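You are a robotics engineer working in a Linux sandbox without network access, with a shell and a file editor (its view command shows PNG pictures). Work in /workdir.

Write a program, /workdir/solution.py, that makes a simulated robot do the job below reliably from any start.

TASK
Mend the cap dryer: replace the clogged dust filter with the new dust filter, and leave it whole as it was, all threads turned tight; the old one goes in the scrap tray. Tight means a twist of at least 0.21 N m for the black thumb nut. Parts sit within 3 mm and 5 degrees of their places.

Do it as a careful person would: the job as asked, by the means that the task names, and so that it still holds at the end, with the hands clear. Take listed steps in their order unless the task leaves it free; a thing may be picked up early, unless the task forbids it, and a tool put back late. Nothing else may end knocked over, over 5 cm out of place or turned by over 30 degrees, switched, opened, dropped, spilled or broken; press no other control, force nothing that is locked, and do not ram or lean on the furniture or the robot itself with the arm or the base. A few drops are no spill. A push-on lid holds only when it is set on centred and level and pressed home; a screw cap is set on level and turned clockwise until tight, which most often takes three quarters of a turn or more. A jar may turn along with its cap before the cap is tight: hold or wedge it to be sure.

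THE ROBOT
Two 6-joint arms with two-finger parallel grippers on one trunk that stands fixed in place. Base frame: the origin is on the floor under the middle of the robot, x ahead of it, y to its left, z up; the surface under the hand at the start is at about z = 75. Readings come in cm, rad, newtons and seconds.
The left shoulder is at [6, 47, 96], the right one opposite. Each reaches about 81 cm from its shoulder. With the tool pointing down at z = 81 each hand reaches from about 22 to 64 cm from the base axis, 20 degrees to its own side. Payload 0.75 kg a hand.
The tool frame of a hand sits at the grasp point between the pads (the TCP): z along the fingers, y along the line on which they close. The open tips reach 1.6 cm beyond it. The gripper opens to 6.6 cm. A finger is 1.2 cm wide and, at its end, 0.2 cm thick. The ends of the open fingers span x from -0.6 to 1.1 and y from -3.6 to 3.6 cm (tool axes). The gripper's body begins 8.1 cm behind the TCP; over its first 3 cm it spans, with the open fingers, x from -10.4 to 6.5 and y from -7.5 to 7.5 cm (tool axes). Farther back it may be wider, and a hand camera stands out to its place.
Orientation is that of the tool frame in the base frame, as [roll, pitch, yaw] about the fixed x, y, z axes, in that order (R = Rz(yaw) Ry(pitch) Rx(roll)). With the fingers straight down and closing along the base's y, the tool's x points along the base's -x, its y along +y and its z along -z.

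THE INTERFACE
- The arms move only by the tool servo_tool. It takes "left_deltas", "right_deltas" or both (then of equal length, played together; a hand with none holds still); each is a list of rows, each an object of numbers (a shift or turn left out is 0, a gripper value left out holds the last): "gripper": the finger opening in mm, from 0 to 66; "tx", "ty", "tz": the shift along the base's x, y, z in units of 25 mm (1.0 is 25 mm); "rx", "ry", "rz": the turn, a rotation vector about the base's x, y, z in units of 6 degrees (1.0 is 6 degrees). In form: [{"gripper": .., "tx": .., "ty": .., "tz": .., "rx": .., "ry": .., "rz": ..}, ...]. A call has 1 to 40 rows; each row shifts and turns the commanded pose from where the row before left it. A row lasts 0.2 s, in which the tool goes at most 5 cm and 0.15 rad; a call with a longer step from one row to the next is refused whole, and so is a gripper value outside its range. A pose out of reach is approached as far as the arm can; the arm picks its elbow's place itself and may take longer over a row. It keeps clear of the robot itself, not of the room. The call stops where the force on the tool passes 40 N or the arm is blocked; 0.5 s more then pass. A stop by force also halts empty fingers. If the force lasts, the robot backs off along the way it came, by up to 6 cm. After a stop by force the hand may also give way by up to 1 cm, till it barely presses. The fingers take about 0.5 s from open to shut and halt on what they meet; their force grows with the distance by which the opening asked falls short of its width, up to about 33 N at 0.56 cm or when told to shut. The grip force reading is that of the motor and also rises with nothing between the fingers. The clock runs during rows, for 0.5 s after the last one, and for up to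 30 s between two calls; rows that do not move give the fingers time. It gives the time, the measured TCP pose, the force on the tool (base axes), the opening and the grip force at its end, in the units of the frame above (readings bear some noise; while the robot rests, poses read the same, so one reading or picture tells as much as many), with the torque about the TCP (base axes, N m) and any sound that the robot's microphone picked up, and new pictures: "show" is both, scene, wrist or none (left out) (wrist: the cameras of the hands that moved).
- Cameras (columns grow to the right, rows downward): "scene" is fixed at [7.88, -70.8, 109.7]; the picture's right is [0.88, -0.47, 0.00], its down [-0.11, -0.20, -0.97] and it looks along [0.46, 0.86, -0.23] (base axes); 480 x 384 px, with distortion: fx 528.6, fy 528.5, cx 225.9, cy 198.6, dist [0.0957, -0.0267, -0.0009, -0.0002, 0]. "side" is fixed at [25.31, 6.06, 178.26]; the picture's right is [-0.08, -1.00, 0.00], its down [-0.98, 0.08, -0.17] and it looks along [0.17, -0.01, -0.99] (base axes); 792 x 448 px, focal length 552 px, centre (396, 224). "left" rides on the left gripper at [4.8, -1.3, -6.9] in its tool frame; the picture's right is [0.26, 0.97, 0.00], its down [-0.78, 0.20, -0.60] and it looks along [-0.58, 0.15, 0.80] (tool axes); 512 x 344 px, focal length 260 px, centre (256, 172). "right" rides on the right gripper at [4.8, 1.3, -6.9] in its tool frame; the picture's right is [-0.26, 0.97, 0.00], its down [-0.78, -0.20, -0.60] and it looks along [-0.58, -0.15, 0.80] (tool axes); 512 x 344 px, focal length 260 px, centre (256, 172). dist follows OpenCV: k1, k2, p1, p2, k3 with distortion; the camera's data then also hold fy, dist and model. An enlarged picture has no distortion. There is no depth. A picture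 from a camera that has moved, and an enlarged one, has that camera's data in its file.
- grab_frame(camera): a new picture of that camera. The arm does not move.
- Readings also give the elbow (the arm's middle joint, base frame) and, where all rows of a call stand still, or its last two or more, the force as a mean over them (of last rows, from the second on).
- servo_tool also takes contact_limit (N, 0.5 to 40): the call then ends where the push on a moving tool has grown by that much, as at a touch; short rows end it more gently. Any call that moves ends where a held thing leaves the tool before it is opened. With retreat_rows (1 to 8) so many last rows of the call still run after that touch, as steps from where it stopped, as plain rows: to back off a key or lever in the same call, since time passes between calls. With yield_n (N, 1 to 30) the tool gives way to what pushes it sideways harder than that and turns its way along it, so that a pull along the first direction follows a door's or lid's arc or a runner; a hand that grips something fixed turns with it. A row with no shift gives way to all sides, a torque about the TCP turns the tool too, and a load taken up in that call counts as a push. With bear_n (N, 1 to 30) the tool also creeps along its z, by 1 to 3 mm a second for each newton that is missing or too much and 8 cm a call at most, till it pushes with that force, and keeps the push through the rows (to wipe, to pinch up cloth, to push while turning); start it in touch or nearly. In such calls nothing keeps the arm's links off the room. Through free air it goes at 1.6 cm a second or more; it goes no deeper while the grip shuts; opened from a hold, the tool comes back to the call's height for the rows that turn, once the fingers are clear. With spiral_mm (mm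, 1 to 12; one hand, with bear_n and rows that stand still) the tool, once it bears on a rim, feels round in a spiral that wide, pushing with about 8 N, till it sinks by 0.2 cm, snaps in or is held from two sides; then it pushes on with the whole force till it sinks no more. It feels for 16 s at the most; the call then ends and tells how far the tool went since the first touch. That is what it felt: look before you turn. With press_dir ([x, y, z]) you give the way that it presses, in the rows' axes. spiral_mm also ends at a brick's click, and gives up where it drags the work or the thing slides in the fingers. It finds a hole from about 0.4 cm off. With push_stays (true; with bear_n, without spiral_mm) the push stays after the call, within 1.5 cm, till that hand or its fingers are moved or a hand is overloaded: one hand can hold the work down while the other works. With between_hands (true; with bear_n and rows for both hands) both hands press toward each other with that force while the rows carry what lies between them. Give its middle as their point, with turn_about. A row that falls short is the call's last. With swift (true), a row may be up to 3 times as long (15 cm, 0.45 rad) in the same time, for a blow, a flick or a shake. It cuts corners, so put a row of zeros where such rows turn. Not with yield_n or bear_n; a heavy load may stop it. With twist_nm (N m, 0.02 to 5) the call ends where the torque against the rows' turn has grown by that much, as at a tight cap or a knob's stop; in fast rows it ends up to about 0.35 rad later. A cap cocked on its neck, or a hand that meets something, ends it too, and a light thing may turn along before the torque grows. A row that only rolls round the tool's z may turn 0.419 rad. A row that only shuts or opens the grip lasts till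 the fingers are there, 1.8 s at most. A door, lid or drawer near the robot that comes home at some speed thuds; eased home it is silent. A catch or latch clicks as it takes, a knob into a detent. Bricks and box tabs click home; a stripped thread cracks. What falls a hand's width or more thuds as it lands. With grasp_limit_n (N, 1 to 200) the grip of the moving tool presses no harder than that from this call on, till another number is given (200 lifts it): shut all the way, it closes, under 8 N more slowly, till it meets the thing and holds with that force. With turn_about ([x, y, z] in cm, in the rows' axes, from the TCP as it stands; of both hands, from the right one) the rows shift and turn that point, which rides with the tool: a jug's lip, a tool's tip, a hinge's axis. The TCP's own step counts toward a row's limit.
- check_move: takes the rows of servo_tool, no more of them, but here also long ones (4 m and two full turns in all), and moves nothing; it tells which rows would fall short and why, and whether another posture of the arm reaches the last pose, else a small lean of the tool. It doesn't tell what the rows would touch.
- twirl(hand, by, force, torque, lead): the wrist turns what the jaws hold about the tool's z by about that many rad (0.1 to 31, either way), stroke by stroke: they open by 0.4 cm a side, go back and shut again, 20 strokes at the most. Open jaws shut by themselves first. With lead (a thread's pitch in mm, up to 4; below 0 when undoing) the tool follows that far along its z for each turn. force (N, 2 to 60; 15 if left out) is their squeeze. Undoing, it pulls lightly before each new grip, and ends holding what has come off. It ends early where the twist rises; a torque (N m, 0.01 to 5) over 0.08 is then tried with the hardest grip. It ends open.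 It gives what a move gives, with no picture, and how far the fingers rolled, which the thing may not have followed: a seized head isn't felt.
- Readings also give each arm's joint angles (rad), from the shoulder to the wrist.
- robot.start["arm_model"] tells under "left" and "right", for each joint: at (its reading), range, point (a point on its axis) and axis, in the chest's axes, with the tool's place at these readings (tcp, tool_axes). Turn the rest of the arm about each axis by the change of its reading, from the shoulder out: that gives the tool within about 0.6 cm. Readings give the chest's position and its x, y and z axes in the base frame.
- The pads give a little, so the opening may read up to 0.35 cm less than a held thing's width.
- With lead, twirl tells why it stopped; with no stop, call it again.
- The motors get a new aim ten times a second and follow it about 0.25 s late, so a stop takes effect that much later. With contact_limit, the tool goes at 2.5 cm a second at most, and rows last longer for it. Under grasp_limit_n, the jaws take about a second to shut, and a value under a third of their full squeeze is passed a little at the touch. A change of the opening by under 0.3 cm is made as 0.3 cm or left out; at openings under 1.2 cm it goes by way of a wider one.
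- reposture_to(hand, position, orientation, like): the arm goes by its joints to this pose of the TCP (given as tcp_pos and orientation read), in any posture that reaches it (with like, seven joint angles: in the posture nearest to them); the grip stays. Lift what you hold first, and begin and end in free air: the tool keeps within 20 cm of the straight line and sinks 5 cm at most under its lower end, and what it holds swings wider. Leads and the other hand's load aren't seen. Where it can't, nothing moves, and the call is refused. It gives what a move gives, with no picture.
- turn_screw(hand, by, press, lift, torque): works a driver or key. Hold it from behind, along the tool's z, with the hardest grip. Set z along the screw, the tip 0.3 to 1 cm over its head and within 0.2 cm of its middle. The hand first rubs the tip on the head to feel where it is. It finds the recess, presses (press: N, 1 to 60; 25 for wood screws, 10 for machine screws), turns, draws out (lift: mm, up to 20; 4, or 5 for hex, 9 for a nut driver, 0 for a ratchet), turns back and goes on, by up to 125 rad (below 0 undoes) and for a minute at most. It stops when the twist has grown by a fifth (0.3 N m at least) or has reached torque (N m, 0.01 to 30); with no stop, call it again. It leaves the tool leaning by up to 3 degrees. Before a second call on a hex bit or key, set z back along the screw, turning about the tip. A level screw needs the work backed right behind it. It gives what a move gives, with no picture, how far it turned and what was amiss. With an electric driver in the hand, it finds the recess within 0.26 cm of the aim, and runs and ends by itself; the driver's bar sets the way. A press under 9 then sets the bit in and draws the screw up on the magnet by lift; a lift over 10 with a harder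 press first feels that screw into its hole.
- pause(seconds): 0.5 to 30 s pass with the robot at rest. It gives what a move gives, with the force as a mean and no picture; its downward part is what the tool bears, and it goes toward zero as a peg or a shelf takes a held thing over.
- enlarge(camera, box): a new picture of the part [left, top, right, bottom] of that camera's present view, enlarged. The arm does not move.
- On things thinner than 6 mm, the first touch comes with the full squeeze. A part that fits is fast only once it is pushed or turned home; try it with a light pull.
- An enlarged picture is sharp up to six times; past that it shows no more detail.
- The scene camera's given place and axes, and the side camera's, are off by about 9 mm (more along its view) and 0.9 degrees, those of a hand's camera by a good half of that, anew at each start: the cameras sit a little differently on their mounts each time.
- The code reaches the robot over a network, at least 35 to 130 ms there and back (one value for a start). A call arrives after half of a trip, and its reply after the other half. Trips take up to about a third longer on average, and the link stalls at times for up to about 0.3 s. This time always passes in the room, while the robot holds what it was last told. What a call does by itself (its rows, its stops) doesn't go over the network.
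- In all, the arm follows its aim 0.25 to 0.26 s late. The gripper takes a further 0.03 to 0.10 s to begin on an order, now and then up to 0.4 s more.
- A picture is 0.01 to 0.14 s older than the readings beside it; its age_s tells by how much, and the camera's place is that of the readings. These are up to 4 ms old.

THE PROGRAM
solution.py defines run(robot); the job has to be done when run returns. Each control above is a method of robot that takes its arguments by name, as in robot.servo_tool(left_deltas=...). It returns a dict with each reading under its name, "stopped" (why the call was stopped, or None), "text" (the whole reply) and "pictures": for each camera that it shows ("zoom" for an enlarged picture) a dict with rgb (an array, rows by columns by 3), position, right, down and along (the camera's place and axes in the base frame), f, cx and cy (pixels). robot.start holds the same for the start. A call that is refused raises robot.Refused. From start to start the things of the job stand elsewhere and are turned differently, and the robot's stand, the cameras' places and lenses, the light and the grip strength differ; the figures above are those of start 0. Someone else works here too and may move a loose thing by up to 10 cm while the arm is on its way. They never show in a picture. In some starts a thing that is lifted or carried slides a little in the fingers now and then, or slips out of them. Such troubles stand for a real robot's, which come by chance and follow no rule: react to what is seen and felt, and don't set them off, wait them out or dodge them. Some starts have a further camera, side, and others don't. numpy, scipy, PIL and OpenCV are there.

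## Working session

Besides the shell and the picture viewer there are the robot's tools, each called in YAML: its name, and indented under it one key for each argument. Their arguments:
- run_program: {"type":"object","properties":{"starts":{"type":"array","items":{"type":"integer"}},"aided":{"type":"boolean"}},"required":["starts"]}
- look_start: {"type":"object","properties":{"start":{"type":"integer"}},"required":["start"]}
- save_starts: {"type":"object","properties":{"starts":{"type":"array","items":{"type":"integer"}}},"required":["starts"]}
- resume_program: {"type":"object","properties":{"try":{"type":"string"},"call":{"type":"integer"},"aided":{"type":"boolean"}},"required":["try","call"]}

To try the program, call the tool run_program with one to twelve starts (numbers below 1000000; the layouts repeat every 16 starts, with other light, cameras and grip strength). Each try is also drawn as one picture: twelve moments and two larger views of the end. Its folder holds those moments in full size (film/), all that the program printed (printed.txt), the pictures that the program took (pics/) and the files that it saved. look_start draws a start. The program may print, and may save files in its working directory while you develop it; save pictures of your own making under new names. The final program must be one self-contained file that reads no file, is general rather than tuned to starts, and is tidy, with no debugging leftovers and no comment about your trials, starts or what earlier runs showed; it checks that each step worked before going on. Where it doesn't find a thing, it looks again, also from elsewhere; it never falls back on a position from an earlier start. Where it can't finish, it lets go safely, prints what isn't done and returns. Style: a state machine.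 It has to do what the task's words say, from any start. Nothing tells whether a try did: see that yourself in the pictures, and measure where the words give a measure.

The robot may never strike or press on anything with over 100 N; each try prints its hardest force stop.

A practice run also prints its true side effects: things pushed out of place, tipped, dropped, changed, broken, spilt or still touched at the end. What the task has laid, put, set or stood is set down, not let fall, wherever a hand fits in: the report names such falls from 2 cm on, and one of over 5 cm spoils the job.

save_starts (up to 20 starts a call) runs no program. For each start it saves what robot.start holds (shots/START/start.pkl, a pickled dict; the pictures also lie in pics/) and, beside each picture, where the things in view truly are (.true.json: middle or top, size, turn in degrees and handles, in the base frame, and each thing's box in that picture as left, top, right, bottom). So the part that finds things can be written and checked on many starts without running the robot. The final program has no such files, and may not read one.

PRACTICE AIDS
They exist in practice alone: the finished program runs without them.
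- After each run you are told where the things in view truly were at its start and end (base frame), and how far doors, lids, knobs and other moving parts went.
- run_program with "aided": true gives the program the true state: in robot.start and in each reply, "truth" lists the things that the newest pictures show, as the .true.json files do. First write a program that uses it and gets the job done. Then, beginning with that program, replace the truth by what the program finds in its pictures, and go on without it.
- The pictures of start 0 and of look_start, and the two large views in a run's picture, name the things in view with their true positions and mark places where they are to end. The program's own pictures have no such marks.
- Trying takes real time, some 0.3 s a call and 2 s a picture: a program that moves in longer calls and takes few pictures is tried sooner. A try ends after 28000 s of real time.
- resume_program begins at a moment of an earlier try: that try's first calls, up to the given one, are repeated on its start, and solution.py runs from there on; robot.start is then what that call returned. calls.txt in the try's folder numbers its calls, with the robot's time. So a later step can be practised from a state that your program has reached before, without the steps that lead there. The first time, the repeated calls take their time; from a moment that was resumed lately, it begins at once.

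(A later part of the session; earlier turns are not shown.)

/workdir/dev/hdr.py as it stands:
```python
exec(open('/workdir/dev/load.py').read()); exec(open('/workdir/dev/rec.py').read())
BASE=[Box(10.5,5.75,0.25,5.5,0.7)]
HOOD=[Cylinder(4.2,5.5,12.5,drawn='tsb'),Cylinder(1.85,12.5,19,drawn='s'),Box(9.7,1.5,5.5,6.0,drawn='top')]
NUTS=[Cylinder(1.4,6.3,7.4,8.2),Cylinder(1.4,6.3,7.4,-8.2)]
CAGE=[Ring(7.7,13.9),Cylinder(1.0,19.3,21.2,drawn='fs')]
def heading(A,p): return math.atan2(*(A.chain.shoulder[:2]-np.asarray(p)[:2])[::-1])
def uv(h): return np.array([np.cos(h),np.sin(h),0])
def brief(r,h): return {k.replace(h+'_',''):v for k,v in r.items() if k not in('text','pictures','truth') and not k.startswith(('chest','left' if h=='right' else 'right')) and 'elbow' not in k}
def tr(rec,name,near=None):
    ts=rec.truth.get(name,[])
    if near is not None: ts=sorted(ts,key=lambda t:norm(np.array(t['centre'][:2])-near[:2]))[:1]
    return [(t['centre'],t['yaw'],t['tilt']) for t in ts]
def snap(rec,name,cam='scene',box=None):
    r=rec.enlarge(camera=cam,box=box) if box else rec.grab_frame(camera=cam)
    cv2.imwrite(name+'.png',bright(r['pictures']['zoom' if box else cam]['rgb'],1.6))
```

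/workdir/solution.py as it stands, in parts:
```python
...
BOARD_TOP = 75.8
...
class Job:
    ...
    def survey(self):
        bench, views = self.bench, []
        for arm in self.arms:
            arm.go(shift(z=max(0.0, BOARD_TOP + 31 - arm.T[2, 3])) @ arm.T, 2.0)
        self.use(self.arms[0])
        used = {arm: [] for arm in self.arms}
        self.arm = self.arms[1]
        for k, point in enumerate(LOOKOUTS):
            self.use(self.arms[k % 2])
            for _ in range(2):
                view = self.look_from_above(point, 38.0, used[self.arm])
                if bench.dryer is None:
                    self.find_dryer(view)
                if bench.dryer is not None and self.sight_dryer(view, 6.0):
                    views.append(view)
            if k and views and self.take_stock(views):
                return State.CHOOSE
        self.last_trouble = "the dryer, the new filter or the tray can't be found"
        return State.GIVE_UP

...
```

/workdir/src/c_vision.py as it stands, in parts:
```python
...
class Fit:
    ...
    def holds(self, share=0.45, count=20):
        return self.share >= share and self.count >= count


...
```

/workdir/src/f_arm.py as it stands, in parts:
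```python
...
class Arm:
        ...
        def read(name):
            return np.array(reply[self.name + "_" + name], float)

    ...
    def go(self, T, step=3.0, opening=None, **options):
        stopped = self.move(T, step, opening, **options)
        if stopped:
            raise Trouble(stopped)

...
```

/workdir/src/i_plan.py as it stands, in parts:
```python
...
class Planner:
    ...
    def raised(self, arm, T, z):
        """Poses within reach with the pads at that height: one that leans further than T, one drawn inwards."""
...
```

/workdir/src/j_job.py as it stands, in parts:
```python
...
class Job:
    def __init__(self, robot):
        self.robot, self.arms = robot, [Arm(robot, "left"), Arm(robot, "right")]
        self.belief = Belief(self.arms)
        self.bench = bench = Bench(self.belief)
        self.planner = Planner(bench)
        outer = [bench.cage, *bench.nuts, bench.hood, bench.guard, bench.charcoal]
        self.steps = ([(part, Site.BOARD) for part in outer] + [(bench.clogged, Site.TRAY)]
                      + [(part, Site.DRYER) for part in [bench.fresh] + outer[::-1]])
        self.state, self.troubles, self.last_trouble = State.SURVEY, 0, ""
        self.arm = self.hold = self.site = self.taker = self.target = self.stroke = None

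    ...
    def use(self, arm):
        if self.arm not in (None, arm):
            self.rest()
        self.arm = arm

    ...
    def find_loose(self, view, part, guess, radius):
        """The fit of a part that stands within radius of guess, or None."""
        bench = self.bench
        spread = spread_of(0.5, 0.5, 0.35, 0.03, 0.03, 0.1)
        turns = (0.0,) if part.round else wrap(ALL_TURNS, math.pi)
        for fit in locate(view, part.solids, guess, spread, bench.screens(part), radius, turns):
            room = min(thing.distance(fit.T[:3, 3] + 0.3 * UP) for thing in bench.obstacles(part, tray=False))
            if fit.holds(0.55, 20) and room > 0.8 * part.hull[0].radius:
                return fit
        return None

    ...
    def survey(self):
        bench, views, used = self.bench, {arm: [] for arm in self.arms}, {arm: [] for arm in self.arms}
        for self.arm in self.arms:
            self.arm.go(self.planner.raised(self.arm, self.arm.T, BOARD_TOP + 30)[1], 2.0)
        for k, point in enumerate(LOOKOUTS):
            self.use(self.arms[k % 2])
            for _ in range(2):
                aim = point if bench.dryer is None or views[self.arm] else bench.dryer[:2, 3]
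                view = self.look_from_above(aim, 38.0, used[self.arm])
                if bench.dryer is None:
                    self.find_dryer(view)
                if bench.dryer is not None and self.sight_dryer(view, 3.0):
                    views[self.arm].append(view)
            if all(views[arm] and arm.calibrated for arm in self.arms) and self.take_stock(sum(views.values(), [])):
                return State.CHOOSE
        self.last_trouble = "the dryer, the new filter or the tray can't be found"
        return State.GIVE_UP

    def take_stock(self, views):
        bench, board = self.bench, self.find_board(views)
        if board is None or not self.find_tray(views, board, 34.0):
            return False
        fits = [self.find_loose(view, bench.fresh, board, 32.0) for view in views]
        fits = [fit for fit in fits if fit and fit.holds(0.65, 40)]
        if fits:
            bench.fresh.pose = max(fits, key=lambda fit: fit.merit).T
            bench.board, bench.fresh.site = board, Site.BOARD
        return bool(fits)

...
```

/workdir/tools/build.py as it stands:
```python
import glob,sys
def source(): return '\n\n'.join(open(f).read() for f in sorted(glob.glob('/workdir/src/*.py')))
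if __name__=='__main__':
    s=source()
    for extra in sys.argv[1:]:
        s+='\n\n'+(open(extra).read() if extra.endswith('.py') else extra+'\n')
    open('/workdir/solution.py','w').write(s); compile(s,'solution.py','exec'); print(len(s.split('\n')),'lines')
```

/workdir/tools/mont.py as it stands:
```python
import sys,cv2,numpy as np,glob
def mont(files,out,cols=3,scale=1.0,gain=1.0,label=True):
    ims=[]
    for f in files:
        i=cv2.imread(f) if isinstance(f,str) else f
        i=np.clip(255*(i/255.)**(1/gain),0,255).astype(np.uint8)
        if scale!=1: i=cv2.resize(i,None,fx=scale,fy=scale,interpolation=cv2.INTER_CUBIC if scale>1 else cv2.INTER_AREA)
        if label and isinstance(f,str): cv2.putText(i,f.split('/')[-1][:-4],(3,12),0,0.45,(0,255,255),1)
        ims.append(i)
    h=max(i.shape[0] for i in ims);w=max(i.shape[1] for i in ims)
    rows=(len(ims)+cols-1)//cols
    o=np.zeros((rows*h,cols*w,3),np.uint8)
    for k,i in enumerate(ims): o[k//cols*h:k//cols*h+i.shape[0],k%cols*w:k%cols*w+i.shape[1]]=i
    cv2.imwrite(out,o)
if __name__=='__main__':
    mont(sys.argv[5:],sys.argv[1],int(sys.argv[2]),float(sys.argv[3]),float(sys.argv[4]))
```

```bash
cd /workdir; python3 - <<'E'
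import re
p='src/j_job.py'; s=open(p).read()
s=s.replace("fits = [fit for fit in fits if fit and fit.holds(0.65, 40)]","fits = [fit for fit in fits if fit and fit.holds(0.5, 40)]")
s=s.replace("if fit.holds(0.55, 20) and room >","if fit.holds(0.5, 20) and room >")
s=s.replace("""        for self.arm in self.arms:
            self.arm.go(self.planner.raised(self.arm, self.arm.T, BOARD_TOP + 30)[1], 2.0)
""","""        for arm in self.arms:
            arm.go(self.planner.raised(arm, arm.T, BOARD_TOP + 30)[1], 2.0)
""")
s=s.replace("self.arm = self.hold = self.site = self.taker = self.target = self.stroke = None","self.arm = self.arms[1]\n        self.hold = self.site = self.taker = self.target = self.stroke = None")
s=s.replace("if self.arm not in (None, arm):","if self.arm is not arm:")
open(p,'w').write(s)
E
python3 tools/build.py dev/harness.py
```

```text
1878 lines
```

run_program:
  starts: [4]
  aided: true

```text
start 4: the program ran to its end; ended at 293 s after 152 calls; force stops 0; side effects: none; picture: runs/028_start4/film.png
truly, at the start (base frame, cm): dryer base middle [34.0, 10.4, 81.5], turned -103.0 degrees; dust filter middle [29.4, 32.5, 77.0], turned 156.0 degrees; air hood middle [34.0, 10.4, 88.0], turned -103.0 degrees; dome cage middle [34.0, 10.4, 93.1], turned -103.0 degrees; black thumb nut middle [35.9, 18.4, 82.5], turned -103.0 degrees; black thumb nut middle [32.2, 2.4, 82.5], turned -103.0 degrees; dryer scrap top [46.4, -11.9, 76.2], turned -90.0 degrees; cap dryer board middle [36.6, 12.6, 75.4], turned -90.0 degrees; scrap tray middle [46.4, -11.9, 77.0], turned -90.0 degrees; cap dryer leaflet middle [70.8, 7.0, 88.3], turned -91.0 degrees; box lid middle [51.3, 60.8, 85.0], turned -88.0 degrees
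truly, at the end (base frame, cm): dryer base middle [34.0, 10.4, 81.5], turned -103.0 degrees; dust filter middle [29.4, 32.5, 77.0], turned 156.0 degrees; air hood middle [34.0, 10.4, 88.0], turned -103.0 degrees; dome cage middle [34.2, 10.3, 93.1], turned -103.0 degrees; black thumb nut middle [35.9, 18.4, 82.5], turned -103.0 degrees; black thumb nut middle [32.2, 2.4, 82.5], turned -103.0 degrees; dryer scrap top [46.4, -11.9, 76.2], turned -90.0 degrees; box lid middle [51.3, 60.8, 85.0], turned -88.0 degrees; lint roller roll middle [47.2, -50.7, 77.6], turned to 0.0 degrees (shut 0.0, open 360.0); cap brush middle [45.9, -32.8, 76.6], turned -62.0 degrees; lint roller middle [46.5, -55.8, 77.6], turned 82.0 degrees; baseball cap middle [54.4, 60.4, 82.4], its own corners [[41.5, 68.4, 78.8], [41.5, 54.1, 77.7], [62.3, 53.0, 81.0], [62.0, 66.6, 83.2]], 71% lying open; baseball cap middle [52.2, 61.4, 79.9], its own corners [[37.3, 68.0, 76.5], [38.3, 53.0, 76.3], [59.3, 53.8, 76.5], [65.0, 70.7, 81.2]], 68% lying open; storage box middle [51.3, 60.8, 80.0], turned -88.0 degrees
truly, parts that move: lint roller roll turns from 0 (shut) to 360 (open) degrees: 0 at the start, 0 to 0 on the way, 0 at the end
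46 t=96 real=66 RECOVER dome cage !!!!!! the dome cage doesn't come off
66 t=128 real=91 RECOVER dome cage !!!!!! the dome cage doesn't come off
74 t=143 real=106 RECOVER dome cage !!!!!! the dome cage isn't where it was
82 t=161 real=121 RECOVER dome cage !!!!!! the dome cage isn't where it was
90 t=179 real=135 RECOVER dome cage !!!!!! the dome cage isn't where it was
106 t=207 real=160 RECOVER dome cage !!!!!! the dome cage isn't where it was
117 t=229 real=179 RECOVER dome cage !!!!!! the dome cage isn't where it was
132 t=256 real=202 RECOVER dome cage !!!!!! the dome cage isn't where it was
148 t=284 real=225 GIVE_UP dome cage !!!!!! the dome cage isn't where it was
148 t=284 real=225 GIVE_UP dome cage !!!!!! the dome cage isn't where it was
Stopped, because the dome cage isn't where it was. Not done: dome cage to the board; first thumb nut to the board; second thumb nut to the board; air hood to the board; filter guard to the board; charcoal filter to the board; clogged dust filter to the tray; new dust filter to the dryer; charcoal fi
```

```bash
cd /workdir/runs/028_start4; cut -c1-220 log.txt | head -90; sed -n 25,50p rows.txt | cut -c1-260
```

```text
0 t=0 real=0 SURVEY dome cage 
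    mount 0.96 [-0.41  0.11  0.63] [ 0.1 -0.1  0.1]
    12 find_dryer 0.56/195 [-0.47  0.54 -0.55] [ 1.8  0.1 -4. ] at [34.96 10.78 75.25] tilt 2.0 0.7s
    12 find_dryer 0.19/78 [ 0.16 -0.04 -0.03] [-0.1 -0.4  1.1] at [32.34 13.81 75.77] tilt 11.1 0.7s
    12 find_dryer 0.40/138 [ 0.28  1.21 -0.7 ] [ 2.3 -0.4  1.1] at [33.9  10.01 75.1 ] tilt 3.8 0.7s
    12 sight ok 0.57/199 tool rel [ 0.61 -0.83  0.34] [ 1.6  1.2 -0. ] dryer [33.9  10.41 75.77] 76.7 off [-0.6  0.2 -0.4  1.9  1.   1. ]
    12 sight ok 0.56/196 tool rel [ 0.01 -0.01 -0.01] [0. 0. 0.] dryer [33.9  10.39 75.77] 76.8 off [-0.7  0.2 -0.4  1.9  0.9  1.1]
    15 sight ok 0.55/221 tool rel [ 0.18 -0.   -0.07] [-0.3  0.2 -0.2] dryer [33.91 10.22 75.8 ] 77.5 off [-0.7 -0.1  0.1  2.1  0.6  1.8]
    mount 0.78 [-0.2   0.26 -0.41] [-0.3 -0.   0. ]
    25 sight ok 0.61/279 tool rel [0.04 0.14 0.04] [ 0.7 -0.3 -0.6] dryer [33.98 10.24 75.81] 77.7 off [-0.1 -0.   0.2  0.6 -0.3  0.4]
    30 sight ok 0.74/154 tool rel [-0.01 -0.22  0.03] [-0.4 -0.2  0.2] dryer [33.89 10.28 75.83] 77.4 off [-0.  -0.3  0.6  0.3 -0.6  0.7]
    30 find_loose 0.71/5 [-2.55  5.63 -0.02] [ 0. -0. -0.] at [33.85 18.63 75.78] tilt 0.0 0.7s
    30 find_loose 0.55/42 [-7.43 19.31 -0.03] [ 0.4 -0.  -0. ] at [28.97 32.31 75.77] tilt 0.4 0.8s
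    30 find_loose 0.30/25 [-14.58   0.09   0.  ] [0.2 0.2 0. ] at [21.82 13.09 75.8 ] tilt 0.3 0.8s
    30 find_loose 0.38/36 [ 27.54 -15.55  -0.02] [-0.4  0.4  0. ] at [63.94 -2.55 75.78] tilt 0.6 0.5s
30 t=55 real=46 CHOOSE dome cage [([34.0, 10.4, 93.1], -103.0, 0), ([34.0, 10.4, 81.5], -103.0, 0)]
30 t=55 real=46 PLAN dome cage 
31 t=78 real=52 APPROACH dome cage left -> BOARD lean 0
    34 sight ok 0.51/137 tool rel [ 0.   -0.03 -0.  ] [-0.1 -0.1 -0.1] dryer [33.9  10.28 75.83] 77.4 off [-0.7 -0.2  0.2  1.9  0.5  1.6]
    37 sight ok 0.53/139 tool rel [-0.01  0.   -0.02] [-0. -0. -0.] dryer [33.91 10.28 75.83] 77.4 off [-0.7 -0.1  0.2  1.8  0.5  1.6]
37 t=86 real=59 GRASP dome cage 
    42 sight ok 0.46/111 tool rel [ 0.01  0.   -0.02] [ 0. -0.  0.] dryer [33.91 10.29 75.82] 77.4 off [-0.7 -0.2  0.2  1.8  0.5  1.6]
44 t=94 real=64 LIFT dome cage 
46 t=96 real=66 RECOVER dome cage !!!!!! the dome cage doesn't come off
48 t=99 real=67 SEARCH dome cage 
    51 sight ok 0.51/135 tool rel [-0.02  0.03  0.02] [0.  0.1 0. ] dryer [33.91 10.28 75.83] 77.4 off [-0.6 -0.2  0.2  1.9  0.5  1.6]
    51 sits_right 0.72/185 [ 0.05 -0.06 -0.01] [-0.2 -0.4 -0. ] at [33.96 10.22 89.22] tilt 0.5 0.5s
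51 t=103 real=74 CHOOSE dome cage [([34.1, 10.4, 93.1], -103.0, 0), ([34.0, 10.4, 81.5], -103.0, 0)]
51 t=103 real=74 PLAN dome cage 
51 t=103 real=75 APPROACH dome cage left -> BOARD lean 0
    54 sight ok 0.49/136 tool rel [ 0.    0.02 -0.03] [-0.  -0.1  0.2] dryer [33.91 10.28 75.83] 77.4 off [-0.6 -0.2  0.3  1.8  0.5  1.9]
    57 sight ok 0.51/134 tool rel [-0.01 -0.   -0.  ] [-0.  -0.  -0.1] dryer [33.91 10.28 75.83] 77.4 off [-0.6 -0.2  0.2  1.8  0.5  1.8]
57 t=116 real=84 GRASP dome cage 
    62 sight ok 0.45/109 tool rel [ 0.01 -0.01 -0.  ] [-0. -0. -0.] dryer [33.91 10.28 75.84] 77.4 off [-0.6 -0.2  0.3  1.7  0.5  1.8]
64 t=126 real=90 LIFT dome cage 
66 t=128 real=91 RECOVER dome cage !!!!!! the dome cage doesn't come off
68 t=131 real=93 SEARCH dome cage 
    71 sight ok 0.48/126 tool rel [-0.02  0.02  0.02] [ 0.1  0.1 -0.1] dryer [33.91 10.28 75.83] 77.4 off [-0.6 -0.2  0.2  1.8  0.5  1.7]
    71 sits_right 0.70/178 [ 0.14 -0.1  -0.01] [-0.2 -0.6 -0. ] at [34.05 10.17 89.22] tilt 0.6 0.5s
71 t=134 real=100 CHOOSE dome cage [([34.2, 10.3, 93.1], -103.0, 0), ([34.0, 10.4, 81.5], -103.0, 0)]
71 t=134 real=100 PLAN dome cage 
71 t=134 real=100 APPROACH dome cage left -> BOARD lean 0
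    74 sight FAILED 0.39/108 tool rel [0. 0. 0.] [0. 0. 0.] dryer [33.91 10.28 75.83] 77.4 off [-0.6 -0.2  0.2  1.8  0.5  1.7]
74 t=143 real=106 RECOVER dome cage !!!!!! the dome cage isn't where it was
76 t=148 real=107 SEARCH dome cage 
    79 sight ok 0.48/136 tool rel [ 0.   -0.    0.03] [-0.   0.1 -0.1] dryer [33.91 10.27 75.84] 77.4 off [-0.6 -0.2  0.2  1.8  0.4  1.6]
    79 sits_right 0.69/175 [ 0.14 -0.1  -0.01] [-0.2 -0.5 -0. ] at [34.05 10.17 89.23] tilt 0.5 0.5s
79 t=151 real=115 CHOOSE dome cage [([34.2, 10.3, 93.1], -103.0, 0), ([34.0, 10.4, 81.5], -103.0, 0)]
79 t=151 real=115 PLAN dome cage 
79 t=151 real=115 APPROACH dome cage left -> BOARD lean 0
    82 sight FAILED 0.39/107 tool rel [0. 0. 0.] [0. 0. 0.] dryer [33.91 10.27 75.84] 77.4 off [-0.6 -0.2  0.2  1.8  0.4  1.6]
82 t=161 real=121 RECOVER dome cage !!!!!! the dome cage isn't where it was
84 t=166 real=122 SEARCH dome cage 
    87 sight ok 0.48/127 tool rel [ 0.02 -0.01 -0.01] [0.  0.  0.1] dryer [33.91 10.27 75.84] 77.4 off [-0.6 -0.3  0.2  1.9  0.4  1.7]
    87 sits_right 0.68/173 [ 0.15 -0.09 -0.01] [-0.3 -0.4 -0. ] at [34.06 10.18 89.23] tilt 0.5 0.4s
87 t=169 real=130 CHOOSE dome cage [([34.2, 10.3, 93.1], -103.0, 0), ([34.0, 10.4, 81.5], -103.0, 0)]
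87 t=169 real=130 PLAN dome cage 
87 t=169 real=130 APPROACH dome cage left -> BOARD lean 0
    90 sight FAILED 0.39/106 tool rel [0. 0. 0.] [0. 0. 0.] dryer [33.91 10.27 75.84] 77.4 off [-0.6 -0.3  0.2  1.9  0.4  1.7]
90 t=179 real=135 RECOVER dome cage !!!!!! the dome cage isn't where it was
92 t=183 real=136 SEARCH dome cage 
    95 sight ok 0.49/140 tool rel [ 0.03  0.01 -0.01] [ 0. -0. -0.] dryer [33.91 10.27 75.84] 77.4 off [-0.6 -0.3  0.3  1.9  0.4  1.6]
    95 sits_right 0.69/174 [ 0.15 -0.08 -0.02] [-0.3 -0.5 -0. ] at [34.06 10.19 89.21] tilt 0.6 0.6s
95 t=186 real=145 CHOOSE dome cage [([34.2, 10.3, 93.1], -103.0, 0), ([34.0, 10.4, 81.5], -103.0, 0)]
95 t=186 real=145 PLAN dome cage 
95 t=186 real=146 APPROACH dome cage left -> BOARD lean 0
    98 sight ok 0.45/122 tool rel [ 0.03  0.08 -0.05] [-0.  -0.1  0.6] dryer [33.91 10.29 75.83] 77.4 off [-0.6 -0.4  0.7  1.9  0.3  2.3]
    101 sight ok 0.44/115 tool rel [-0.01 -0.01  0.01] [-0.  -0.   0.1] dryer [33.91 10.29 75.83] 77.4 off [-0.6 -0.4  0.6  1.8  0.3  2.4]
101 t=201 real=155 GRASP dome cage 
    106 sight FAILED 0.37/89 tool rel [0. 0. 0.] [0. 0. 0.] dryer [33.91 10.29 75.83] 77.4 off [-0.6 -0.4  0.6  1.8  0.3  2.4]
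106 t=207 real=160 RECOVER dome cage !!!!!! the dome cage isn't where it was
108 t=212 real=161 SEARCH dome cage 
    111 sight ok 0.48/128 tool rel [-0.04 -0.02 -0.01] [ 0.2  0.1 -0.6] dryer [33.91 10.3  75.83] 77.4 off [-0.5 -0.4  0.7  1.8  0.2  1.8]
    111 sits_right 0.70/178 [ 0.13 -0.09 -0.02] [-0.2 -0.6 -0. ] at [34.04 10.2  89.21] tilt 0.6 0.4s
111 t=215 real=169 CHOOSE dome cage [([34.2, 10.3, 93.1], -103.0, 0), ([34.0, 10.4, 81.5], -103.0, 0)]
111 t=215 real=169 PLAN dome cage 
111 t=215 real=169 APPROACH dome cage left -> BOARD lean 0
    114 sight ok 0.43/120 tool rel [ 0.01  0.01 -0.1 ] [-0.  -0.1  0.4] dryer [33.91 10.3  75.82] 77.3 off [-0.5 -0.5  0.9  1.8  0.   2.2]
    117 sight FAILED 0.41/109 tool rel [0. 0. 0.] [0. 0. 0.] dryer [33.91 10.3  75.82] 77.3 off [-0.5 -0.5  0.9  1.8  0.   2.2]
117 t=229 real=179 RECOVER dome cage !!!!!! the dome cage isn't where it was
119 t=234 real=180 SEARCH dome cage 
    122 sight ok 0.49/128 tool rel [-0.    0.03  0.07] [ 0.2  0.1 -0.3] dryer [33.91 10.31 75.82] 77.3 off [-0.5 -0.5  0.9  1.8  0.1  1.8]
    122 sits_right 0.66/167 [ 0.13 -0.09 -0.03] [-0.3 -0.7 -0. ] at [34.04 10.22 89.19] tilt 0.8 0.5s
122 t=237 real=188 CHOOSE dome cage [([34.2, 10.3, 93.1], -103.0, 0), ([34.0, 10.4, 81.5], -103.0, 0)]
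122 t=237 real=188 PLAN dome cage 
122 t=237 real=188 APPROACH dome cage left -> BOARD lean 0
    125 sight ok 0.44/120 tool rel [ 0.   -0.03 -0.08] [-0.1 -0.1  0.2] dryer [33.91 10.31 75.82] 77.3 off [-0.5 -0.5  1.   1.7 -0.1  2. ]
    128 sight ok 0.42/111 tool rel [ 0.01 -0.02  0.03] [-0.1  0.   0. ] dryer [33.92 10.31 75.83] 77.3 off [-0.5 -0.6  1.   1.7 -0.1  2.1]
128 t=251 real=198 GRASP dome cage 
    132 sight FAILED 0.35/86 tool rel [0. 0. 0.] [0. 0. 0.] dryer [33.92 10.31 75.83] 77.3 off [-0.5 -0.6  1.   1.7 -0.1  2.1]
33 82.3 l 1 [0. 0. 0. 0. 0. 0.]   | [34.19, 9.86, 101.46] F [-7.0, 9.9, -4.2] M [-0.19, -0.22, 0.0] w 3.6 q [0.935, 0.389, 0.0, 1.183, -0.031, 1.585, -0.37] 
35 85.0 l 2 [ 0.05  0.27 -0.82 -1.97 -1.67 -0.21]   | [34.32, 9.82, 99.86] F [8.6, -10.8, 2.2] M [0.17, 0.2, 0.06] w 3.6 q [0.934, 0.374, 0.0, 1.262, -0.031, 1.492, -0.379] 
36 85.7 l 1 [0. 0. 0. 0. 0. 0.]   | [34.32, 9.84, 99.85] F [8.6, -12.1, 2.5] M [0.16, 0.26, 0.04] w 3.6 q [0.934, 0.374, 0.0, 1.264, -0.033, 1.491, -0.379] 
38 88.3 l 2 [-0.07  0.01 -1.71  1.14  0.92  0.31]   | [34.28, 9.99, 99.32] F [0.3, 0.4, 2.5] M [0.03, -0.09, -0.01] w 3.6 q [0.932, 0.372, 0.0, 1.281, -0.031, 1.478, -0.377] 
39 89.0 l 1 [-0.06 -0.08 -0.2   0.03  0.01  0.08]   | [34.25, 10.0, 99.21] F [0.9, -2.7, 2.9] M [0.32, 0.11, 0.01] w 3.6 q [0.932, 0.372, 0.0, 1.286, -0.031, 1.473, -0.375] 
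40 90.4 l 4 [-0.06 -0.05 -1.95  0.08  0.08 -0.1 ]  {'contact_limit': 20} | [34.29, 9.94, 97.35] F [1.2, -0.8, 3.9] M [0.26, 0.14, 0.01] w 3.6 q [0.932, 0.382, 0.0, 1.332, -0.031, 1.417, -0.37] 
41 91.2 l 1 [0. 0. 0. 0. 0. 0.]   | [34.28, 9.94, 97.33] F [-0.4, -2.4, 4.4] M [0.28, 0.11, -0.01] w 3.6 q [0.932, 0.384, 0.0, 1.332, -0.031, 1.417, -0.37] 
43 93.5 l 1 [-0.05 -0.02  0.01 -0.22 -0.1  -0.25]   | [34.25, 9.93, 97.24] F [1.3, -0.4, 2.3] M [0.24, 0.1, -0.02] w 3.6 q [0.932, 0.384, 0.0, 1.333, -0.031, 1.417, -0.37] 
44 94.4 l 1 [0. 0. 0. 0. 0. 0.] 0.0 {'grasp_limit_n': 40.0} | [34.26, 9.91, 97.16] F [5.1, -5.5, 7.3] M [0.26, 0.31, 0.02] w 2.01 q [0.934, 0.384, 0.0, 1.337, -0.033, 1.41, -0.368] 
45 95.4 l 2 [ 0.11  0.02  1.69 -1.07 -0.88  0.24]   | [34.13, 10.03, 97.18] F [0.5, -2.6, -5.7] M [-0.27, -0.1, 0.0] w 2.01 q [0.934, 0.382, 0.0, 1.337, -0.031, 1.421, -0.37] 
46 96.2 l 1 [ 0.1  -0.13 -0.71  0.28  0.21 -0.02]   | [34.25, 9.91, 97.25] F [0.7, 0.2, -1.1] M [0.01, 0.11, 0.0] w 2.01 q [0.934, 0.382, 0.0, 1.335, -0.031, 1.412, -0.37] 
47 97.2 l 1 [0. 0. 0. 0. 0. 0.] 36.1 {'grasp_limit_n': 40.0} | [34.24, 9.9, 97.32] F [-4.3, 5.6, -4.2] M [-0.17, -0.24, -0.04] w 3.63 q [0.934, 0.382, 0.0, 1.333, -0.031, 1.415, -0.372] 
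48 99.3 l 6 [-0.04  0.03  3.86 -0.75 -0.52  0.18]  {'contact_limit': 20} | [34.31, 9.85, 100.45] F [0.8, -2.1, -4.6] M [-0.15, -0.2, -0.02] w 3.63 q [0.934, 0.372, 0.0, 1.244, -0.031, 1.511, -0.372] 
49 101.8 l 8 [ -3.02   1.36   1.91  28.04   0.76 -31.05] 66.0  | [31.3, 11.17, 103.58] F [-6.4, 12.8, -5.0] M [-0.25, -0.05, -0.07] w 6.6 q [1.094, 0.492, 0.0, 1.011, -0.328, 1.937, -0.853] 
50 102.6 l 1 [0. 0. 0. 0. 0. 0.]   | [31.31, 11.17, 103.66] F [-6.0, 11.9, -5.6] M [-0.27, -0.06, -0.09] w 6.6 q [1.094, 0.494, 0.0, 1.005, -0.33, 1.941, -0.853] 
52 110.9 l 8 [  2.92  -1.02  -0.02 -26.82  -1.36  31.66] 36.1  | [34.36, 9.91, 102.6] F [9.5, -12.5, 3.1] M [0.29, 0.07, 0.02] w 3.6 q [0.939, 0.38, 0.0, 1.161, -0.047, 1.6, -0.365] 
53 111.7 l 1 [0. 0. 0. 0. 0. 0.]   | [34.34, 9.87, 102.61] F [9.9, -13.2, 3.0] M [0.25, 0.07, 0.01] w 3.6 q [0.939, 0.379, 0.0, 1.162, -0.045, 1.597, -0.365] 
55 115.2 l 3 [-0.07 -0.02 -2.97 -0.76  0.44 -0.92]   | [34.13, 10.02, 99.87] F [7.1, -10.3, 1.1] M [0.24, 0.08, 0.02] w 3.6 q [0.935, 0.365, 0.0, 1.274, -0.035, 1.491, -0.374] 
56 116.0 l 1 [0. 0. 0. 0. 0. 0.]   | [34.16, 10.05, 99.88] F [5.7, -8.3, 0.9] M [0.15, 0.03, 0.02] w 3.6 q [0.934, 0.365, 0.0, 1.276, -0.033, 1.491, -0.374] 
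58 119.3 l 2 [ 0.13 -0.18 -1.45  0.76  0.75 -0.22]   | [34.18, 9.98, 99.53] F [1.4, -2.1, 2.7] M [0.24, 0.09, 0.04] w 3.6 q [0.932, 0.363, 0.0, 1.288, -0.028, 1.471, -0.375] 
59 120.1 l 1 [ 0.07 -0.08 -0.4   0.62  0.18 -0.04]   | [34.24, 9.94, 98.84] F [-4.4, 6.0, -1.9] M [-0.15, -0.06, -0.01] w 3.6 q [0.932, 0.379, 0.0, 1.288, -0.028, 1.47, -0.377] 
60 121.5 l 4 [ 0.02  0.06 -1.75  0.16 -0.09 -0.12]  {'contact_limit': 20} | [34.27, 9.87, 97.47] F [1.3, -1.3, 4.3] M [0.21, 0.18, 0.0] w 3.6 q [0.932, 0.384, 0.0, 1.325, -0.028, 1.424, -0.377] 
61 122.4 l 1 [0. 0. 0. 0. 0. 0.]   | [34.26, 9.88, 97.45] F [0.6, -0.7, 3.8] M [0.21, 0.19, 0.03] w 3.6 q [0.932, 0.384, 0.0, 1.325, -0.028, 1.422, -0.377] 
63 125.1 l 1 [ 0.02  0.06 -0.06 -0.18 -0.25 -0.11]   | [34.28, 9.93, 97.23] F [1.5, -2.3, 3.3] M [0.18, 0.23, 0.02] w 3.6 q [0.932, 0.386, 0.0, 1.332, -0.031, 1.419, -0.377] 
64 126.1 l 1 [0. 0. 0. 0. 0. 0.] 0.0 {'grasp_limit_n': 40.0} | [34.3, 9.91, 97.12] F [2.5, -5.9, 7.2] M [0.28, 0.29, 0.04] w 2.01 q [0.932, 0.386, 0.0, 1.335, -0.031, 1.414, -0.377] 
65 127.0 l 2 [ 0.04 -0.    1.52 -0.99 -0.67  0.2 ]   | [34.24, 10.08, 97.3] F [0.2, -0.2, -5.5] M [-0.08, -0.08, 0.01] w 2.01 q [0.932, 0.384, 0.0, 1.33, -0.035, 1.426, -0.375] 
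```

```bash
cd /workdir; rm -f v/m.png; python3 tools/mont.py v/m.png 2 1 1 runs/028_start4/o0034.jpg runs/028_start4/o0042.jpg runs/028_start4/o0051.jpg runs/028_start4/o0132.jpg
```

```text
(no output)
```

View /workdir/v/m.png

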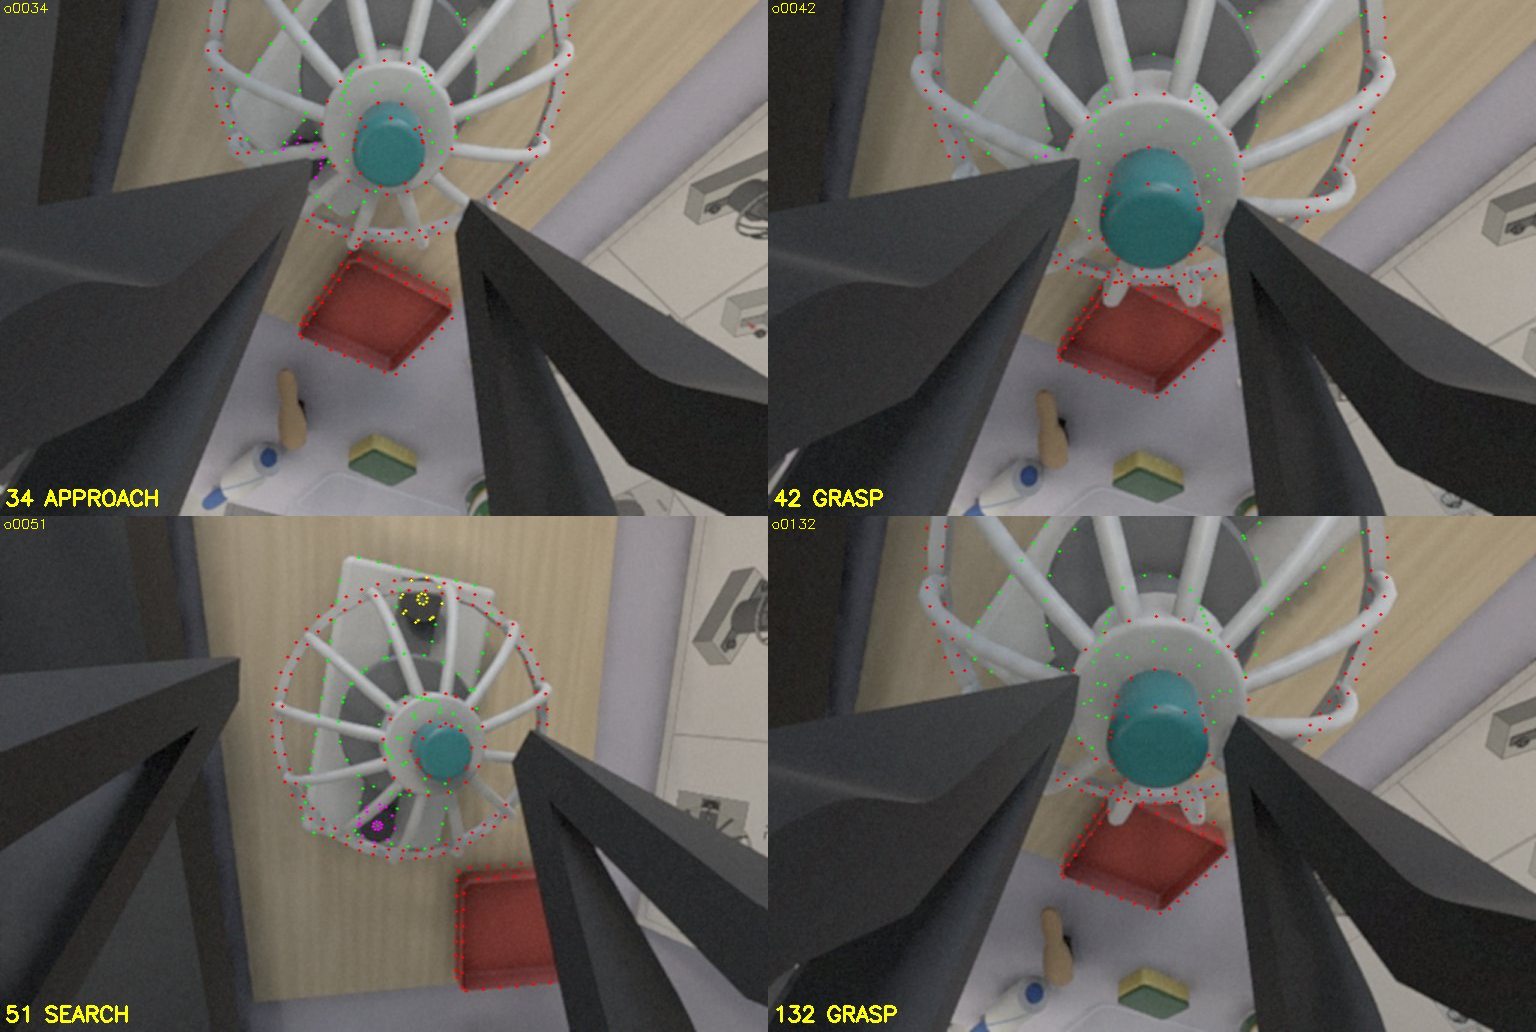

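```bash
cd /workdir; grep -n "def \|pull" dev/exp1.py | head -60; grep -l "pull" runs/0*/printed.txt runs/0*/log.txt 2>/dev/null; grep -h "pull" runs/0*/printed.txt runs/0*/log.txt 2>/dev/null | head -30
```

```text
2:def disc(h,inner): return [Cylinder(3.585,0,h),Ring(inner,h),Cylinder(1.1,h,h+1.3,drawn='ts'),Ring(0.44,h+1.3)]
8:def held_spread(A,T,pivot=0.12):
12:def fit_held(A,v,sol,hold):
14:def lower(A,goal,height,z_to,verbose=True):
25:def align(A,goal,tol=0.04,tries=8):
31:def lower(A,goal,height,z_to,verbose=True,lim=7.5):
runs/017_start4/log.txt
pull [-0.8 -1.3 -6.6] [-0.01  0.03 -0.05] [ 0.1 -0.1 -0.1]
pull [-2.8  2.7 -4. ] [ 0.07 -0.04  0.02] [-0.3  0.   0. ]
```

```bash
cd /workdir; sed -n 25,60p dev/exp1.py; for r in 015 016 017 018; do echo == $r; cut -c1-200 runs/${r}_start4/log.txt | tail -25; done
```

```text
def align(A,goal,tol=0.04,tries=8):
    for i in range(tries):
        A.move(goal); m=A.miss(goal)
        if norm(m[:2])<tol and abs(m[2])<0.15: break
    return i+1,norm(m[:2])
HOOD0=[Cylinder(4.17,0,7,drawn='tsb'),Cylinder(1.8,7,12.7,drawn='sb'),Cylinder(1.55,12.7,13.5,drawn='t'),Ring(1.38,13.5),Box(9.68,1.5,0,.5,drawn='top'),Ring(.37,.5,8.2),Ring(.37,.5,-8.2)]
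def lower(A,goal,height,z_to,verbose=True,lim=7.5):
    step=0.22
    for i in range(30):
        z=height()
        if z<z_to: return True
        r=A.move(goal(z-step),pressing=True)
        if verbose: print('     step %.2f z %.2f'%(step,height()),fmt(A.miss(goal(height()))),A.force,r['stopped'] or '')
        if A.force[2]>lim: return False
        step=0.22 if z-height()>0.08 else min(step+0.11,0.6)
    return False
== 015
    [-7.8   0.04  7.28] [ 0.8  0.3 10.9] None None
358 3b [([35.9, 18.4, 83.8], -78.0, 23)] [([34.2, 10.5, 81.5], -102.0, 0)] tool [-7.8   0.04  7.28] [ 0.8  0.3 10.9] [ 0.26  0.2  -0.06] 2.54
362 4a [([36.1, 18.8, 84.6], -78.0, 23)] [([34.2, 10.5, 81.5], -102.0, 0)] tool [-8.19  0.08  8.11] [ 0.9 -1.2  3.3] [ 0.23  0.14 -0.05] 2.54
    [-8.18  0.08  7.79] [ 1.  -1.5  3.1] None None
    [-8.18  0.1   7.47] [-0.2  0.   2.3] None None
    [-8.19  0.12  7.41] [ 1.6 -0.9  8.2] None None
    [-8.13  0.2   7.4 ] [ 0.   0.4 11.4] None None
365 4b [([36.1, 18.7, 83.9], -79.0, 23)] [([34.2, 10.5, 81.5], -102.0, 0)] tool [-8.13  0.2   7.4 ] [ 0.   0.4 11.4] [ 0.25  0.25 -0.08] 2.54
378 10 [([41.4, 24.1, 76.6], -48.0, 6)] [([34.7, 10.3, 81.5], -105.0, 0)] tool [-8.14  0.19  6.08] [-2.3  0.5  1. ] [ 0.12  0.01 -0.03] 2.18
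stopped in row 16 (left hand): the held thing left the tool; the commanded pose is now the measured one None
399 11 [([41.5, 23.8, 76.6], -48.0, 6)] [([35.0, 10.1, 81.5], -106.0, 0)] tool [-7.33  0.42  6.07] [ 4.3 -4.3  1. ] [ 0.05  0.08 -0.07] 3.8
None None
417 12 [([41.9, 22.8, 76.6], -48.0, 6)] [([35.0, 9.2, 81.5], -103.0, 0)] tool [-6.65  1.08  6.27] [ 3.8 -2.6  1. ] [0.01 0.14 0.03] 3.8
None None
439 13 [([42.0, 22.6, 76.6], -48.0, 6)] [([35.3, 9.0, 81.5], -103.0, 0)] tool [-6.73  1.6   5.99] [ 5.  -3.6  0.9] [ 0.17  0.13 -0.13] 3.83
None None
463 14 [([42.1, 22.5, 76.6], -48.0, 6)] [([35.5, 8.9, 81.5], -104.0, 0)] tool [-6.76  1.88  5.97] [ 3.2 -2.   0.8] [ 0.06  0.27 -0.15] 3.93
None None
486 15 [([42.3, 22.4, 76.6], -48.0, 6)] [([35.6, 8.8, 81.5], -104.0, 0)] tool [-6.75  2.2   5.99] [ 5.9 -3.9  3.7] [ 0.11  0.34 -0.16] 3.86
None None
511 16 [([42.3, 22.3, 76.6], -48.0, 6)] [([35.6, 8.8, 81.5], -104.0, 0)] tool [-6.73  2.31  6.11] [-0.8 -0.7  1.1] [-0.09  0.01  0.08] 3.76
None None
528 17 [([42.5, 22.4, 76.6], -48.0, 6)] [([35.8, 9.0, 81.5], -104.0, 0)] tool [-6.68  2.58  6.25] [ 2.7 -2.9  3.2] [ 0.16  0.26 -0.08] 3.76
None None
STATE at call 221
== 016
None
None
None
None
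None
stopped in row 29 (left hand): the held thing left the tool; the commanded pose is now the measured one
None
None
hood 0.0
STATE at call 198
17 [ 0.1 -0.7 -5.9] None None [-0.02 -0.12  0.47] [-0.3 -0.2 -0.2]
17.5 [ 0.7 -0.5 -5.5] None None [-0.11  0.    0.06] [-0.2 -0.  -0.2]
18 [ 0.4 -1.3 -5.8] None None [-0.07 -0.04 -0.19] [-0.   0.1  0.2]
19 [-0.7 -1.1 -5. ] None None [-0.14  0.06 -0.18] [0.2 0.2 0.2]
21 [ 0.3 -0.5 -5.2] None None [-0.15  0.04 -0.3 ] [ 0.4  0.4 -0. ]
23 [ 0.7 -0.8 -5.6] None None [-0.18  0.09 -0.09] [ 0.1  0.2 -0.1]
25 [ 1.1 -0.8 -5.9] None None [ 0.05 -0.01  0.01] [0.  0.  0.1]
Traceback (most recent call last):
  File "<string>", line 35, in run
  File "solution.py", line 32, in body
    L.move(H(25,p)); L.move(H(12,p)); L.move(H(11.2,p)); L.move(H(11,p)); print(L.force); L.grip(6.6); L.move(H(25,p))
    ~~~~~~^^^^^^^^^
  File "/workdir/src/f_arm.py", line 108, in move
    raise Trouble("a pose is out of the %s arm's reach" % self.side)
<run_path>.Trouble: a pose is out of the left arm's reach
== 017
23 [ 0.5 -0.8 -6.2] None None [-0.09 -0.03 -0.05] [0.  0.2 0.1]
25 [ 0.7 -1.4 -5.5] None None [-0.02 -0.01 -0.03] [-0.2 -0.3  0. ]
[ 1.5 -0.2  3.1]
(0.881578947368421, 67)
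(0.8095238095238095, 68)
(0.8559322033898306, 101)
[{'name': 'dryer base', 'centre': [34.1, 10.2, 81.5], 'size': [21.0, 11.5, 11.5], 'yaw': -103.0, 'tilt': 0, 'foot_top_z': [75.8, 87.3]}]
[{'name': 'dust filter', 'centre': [29.5, 32.3, 77.0], 'size': [7.2, 7.2, 2.5], 'yaw': 156.0, 'tilt': 0, 'foot_top_z': [75.8, 78.3]}]
[{'name': 'filter guard', 'centre': [34.1, 10.3, 86.6], 'size': [7.2, 7.2, 1.7], 'yaw': -101.0, 'tilt': 0, 'foot_top_z': [85.8, 87.5]}]
[{'name': 'air hood', 'centre': [48.1, 13.4, 82.5], 'size': [19.4, 8.4, 13.5], 'yaw': -103.0, 'tilt': 0, 'foot_top_z': [75.8, 89.3]}]
[{'name': 'dome cage', 'centre': [45.0, 32.1, 79.7], 'size': [15.4, 15.4, 7.8], 'yaw': -11.0, 'tilt': 0, 'foot_top_z': [75.8, 83.6]}]
[{'name': 'black thumb nut', 'centre': [39.5, 23.5, 76.5], 'size': [2.8, 2.8, 1.4], 'yaw': -92.0, 'tilt': 0, 'foot_top_z': [75.8, 77.2]}, {'name': 'black thumb nut', 'centre': [35.9, -17.1, 76.5], 'si
[{'name': 'dryer scrap', 'top': [46.4, -12.1, 76.2], 'size': [11.9, 11.9], 'yaw': -91.0}]
[{'name': 'cap dryer board', 'centre': [36.7, 12.4, 75.4], 'size': [64.0, 35.0, 0.8], 'yaw': -90.0, 'tilt': 0, 'foot_top_z': [75.0, 75.8]}]
[{'name': 'scrap tray', 'centre': [46.4, -12.1, 77.0], 'size': [12.5, 12.5, 2.5], 'yaw': -91.0, 'tilt': 0, 'foot_top_z': [75.8, 78.3]}]
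[{'name': 'cap brush', 'centre': [45.9, -32.8, 76.6], 'size': [17.5, 3.8, 3.2], 'yaw': -62.0, 'tilt': 0, 'foot_top_z': [75.0, 78.2]}]
[{'name': 'cap dryer leaflet', 'centre': [70.8, 7.0, 88.3], 'size': [42.0, 19.3, 26.5], 'yaw': -91.0, 'tilt': 0, 'foot_top_z': [75.0, 101.5]}]
[{'name': 'lint roller roll', 'centre': [47.2, -50.7, 77.6], 'moves': 'turns', 'axis': [0.14, 0.99, 0.0], 'pivot': [46.5, -56.0, 77.6], 'now': 0.0, 'shut_open': [0.0, 360.0]}]
[{'name': 'lint roller', 'centre': [46.5, -55.8, 77.6], 'size': [21.3, 3.0, 2.9], 'yaw': 82.0, 'tilt': 0, 'foot_top_z': [76.2, 79.0], 'handles': [[45.7, -61.4, 77.6]]}]
[{'name': 'baseball cap', 'centre': [54.4, 60.4, 82.4], 'corners': [[65.7, 63.1, 83.0], [40.6, 67.8, 78.8], [39.8, 55.6, 78.0], [62.3, 53.0, 81.0]], 'top_z': 85.4, 'own_corners': [[41.5, 68.4, 78.8], 
[{'name': 'box lid', 'centre': [51.3, 60.8, 85.0], 'size': [23.3, 36.7, 1.5], 'yaw': -88.0, 'tilt': 0, 'foot_top_z': [84.2, 85.8]}]
[{'name': 'storage box', 'centre': [51.3, 60.8, 80.0], 'size': [22.4, 35.8, 10.0], 'yaw': -88.0, 'tilt': 0, 'foot_top_z': [75.0, 85.0]}]
[{'name': 'charcoal filter', 'centre': [34.1, 10.3, 84.8], 'size': [7.2, 7.2, 2.0], 'yaw': -101.0, 'tilt': 0, 'foot_top_z': [83.8, 85.8]}]
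[{'name': 'clogged dust filter', 'centre': [34.1, 10.3, 82.5], 'size': [7.2, 7.2, 2.5], 'yaw': -103.0, 'tilt': 0, 'foot_top_z': [81.3, 83.8]}]
STATE at call 231
== 018
     step 0.22 z 11.48 [ 0.01  0.06 -0.  ] [ 0.1 -0.1  0.2] [-0.9 -1.   3.9] 
     step 0.22 z 11.46 [ 0.01  0.06 -0.  ] [-0.  -0.2  0.2] [ 0.6 -0.4  3.6] 
     step 0.33 z 11.26 [-0.04  0.14 -0.  ] [ 0.  -0.2  0.2] [ 0.9 -1.4  3.5] 
     step 0.22 z 11.10 [0.01 0.1  0.  ] [ 0.1 -0.1  0.2] [ 5.5 -7.2 -0.2] 
     step 0.22 z 11.02 [0.   0.14 0.  ] [0.3 0.  0.2] [ 2.  -2.8  2.7] 
     step 0.22 z 10.83 [0.01 0.11 0.  ] [ 0.2 -0.1  0.2] [-1.9  3.   1.4] 
  RESULT -0.15 0 True [-0.03  0.01 10.83]
u3 held 0.90 [-0.  0. -0.] [-0.1 -0.1  0. ]
  dryer (1.0, 39) [33.6  10.01 75.74] -102.67
  align (4, 0.029394564565630162)
     step 0.22 z 11.43 [-0.01  0.03  0.  ] [ 0.1 -0.  -0. ] [-0.2  0.   2.4] 
     step 0.22 z 11.24 [ 0.05 -0.   -0.  ] [ 0.1 -0.2 -0. ] [ 0.7 -1.5  3.6] 
     step 0.22 z 11.06 [ 0.    0.02 -0.  ] [ 0.1 -0.2 -0. ] [ 1.2 -0.9  3.5] 
     step 0.22 z 11.04 [ 0.    0.02 -0.  ] [ 0.1 -0.2 -0. ] [ 0.9 -1.3  3.3] 
     step 0.33 z 10.78 [ 0.02 -0.01  0.  ] [ 0.2 -0.1  0. ] [ 0.8 -1.8  3.4] 
  RESULT 0 0 True [ 0.01 -0.02 10.78]
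[ 0.6 -0.4  4.5] [ 0.01  0.03 -0.05] [ 0.1 -0.1 -0. ]
[ 0.6 -1.4  4.1] [-0.01 -0.02  0.06] [0.1 0.1 0.1]
[ 1.7 -2.1  4.6] [ 0.02 -0.05 -0.12] [-0.1  0.   0.1]
     step 0.22 z 5.78 [ 0.02 -0.01 -0.  ] [-0.1 -0.1  0.1] [ 0.7 -1.5  4.3] 
     step 0.22 z 5.49 [0.02 0.01 0.  ] [0.2 0.1 0. ] [ 1.2 -1.8  8. ] 
     step 0.22 z 5.49 [0.01 0.01 0.  ] [0.2 0.1 0. ] [-4.6  6.1  6.6] 
     step 0.33 z 5.49 [0.01 0.01 0.  ] [0.2 0.1 0. ] [-4.8  6.5 10.9] 
     step 0.44 z 5.48 [0.   0.02 0.  ] [0.2 0.1 0. ] [-5.3  6.4 13.2] 
STATE at call 493
```

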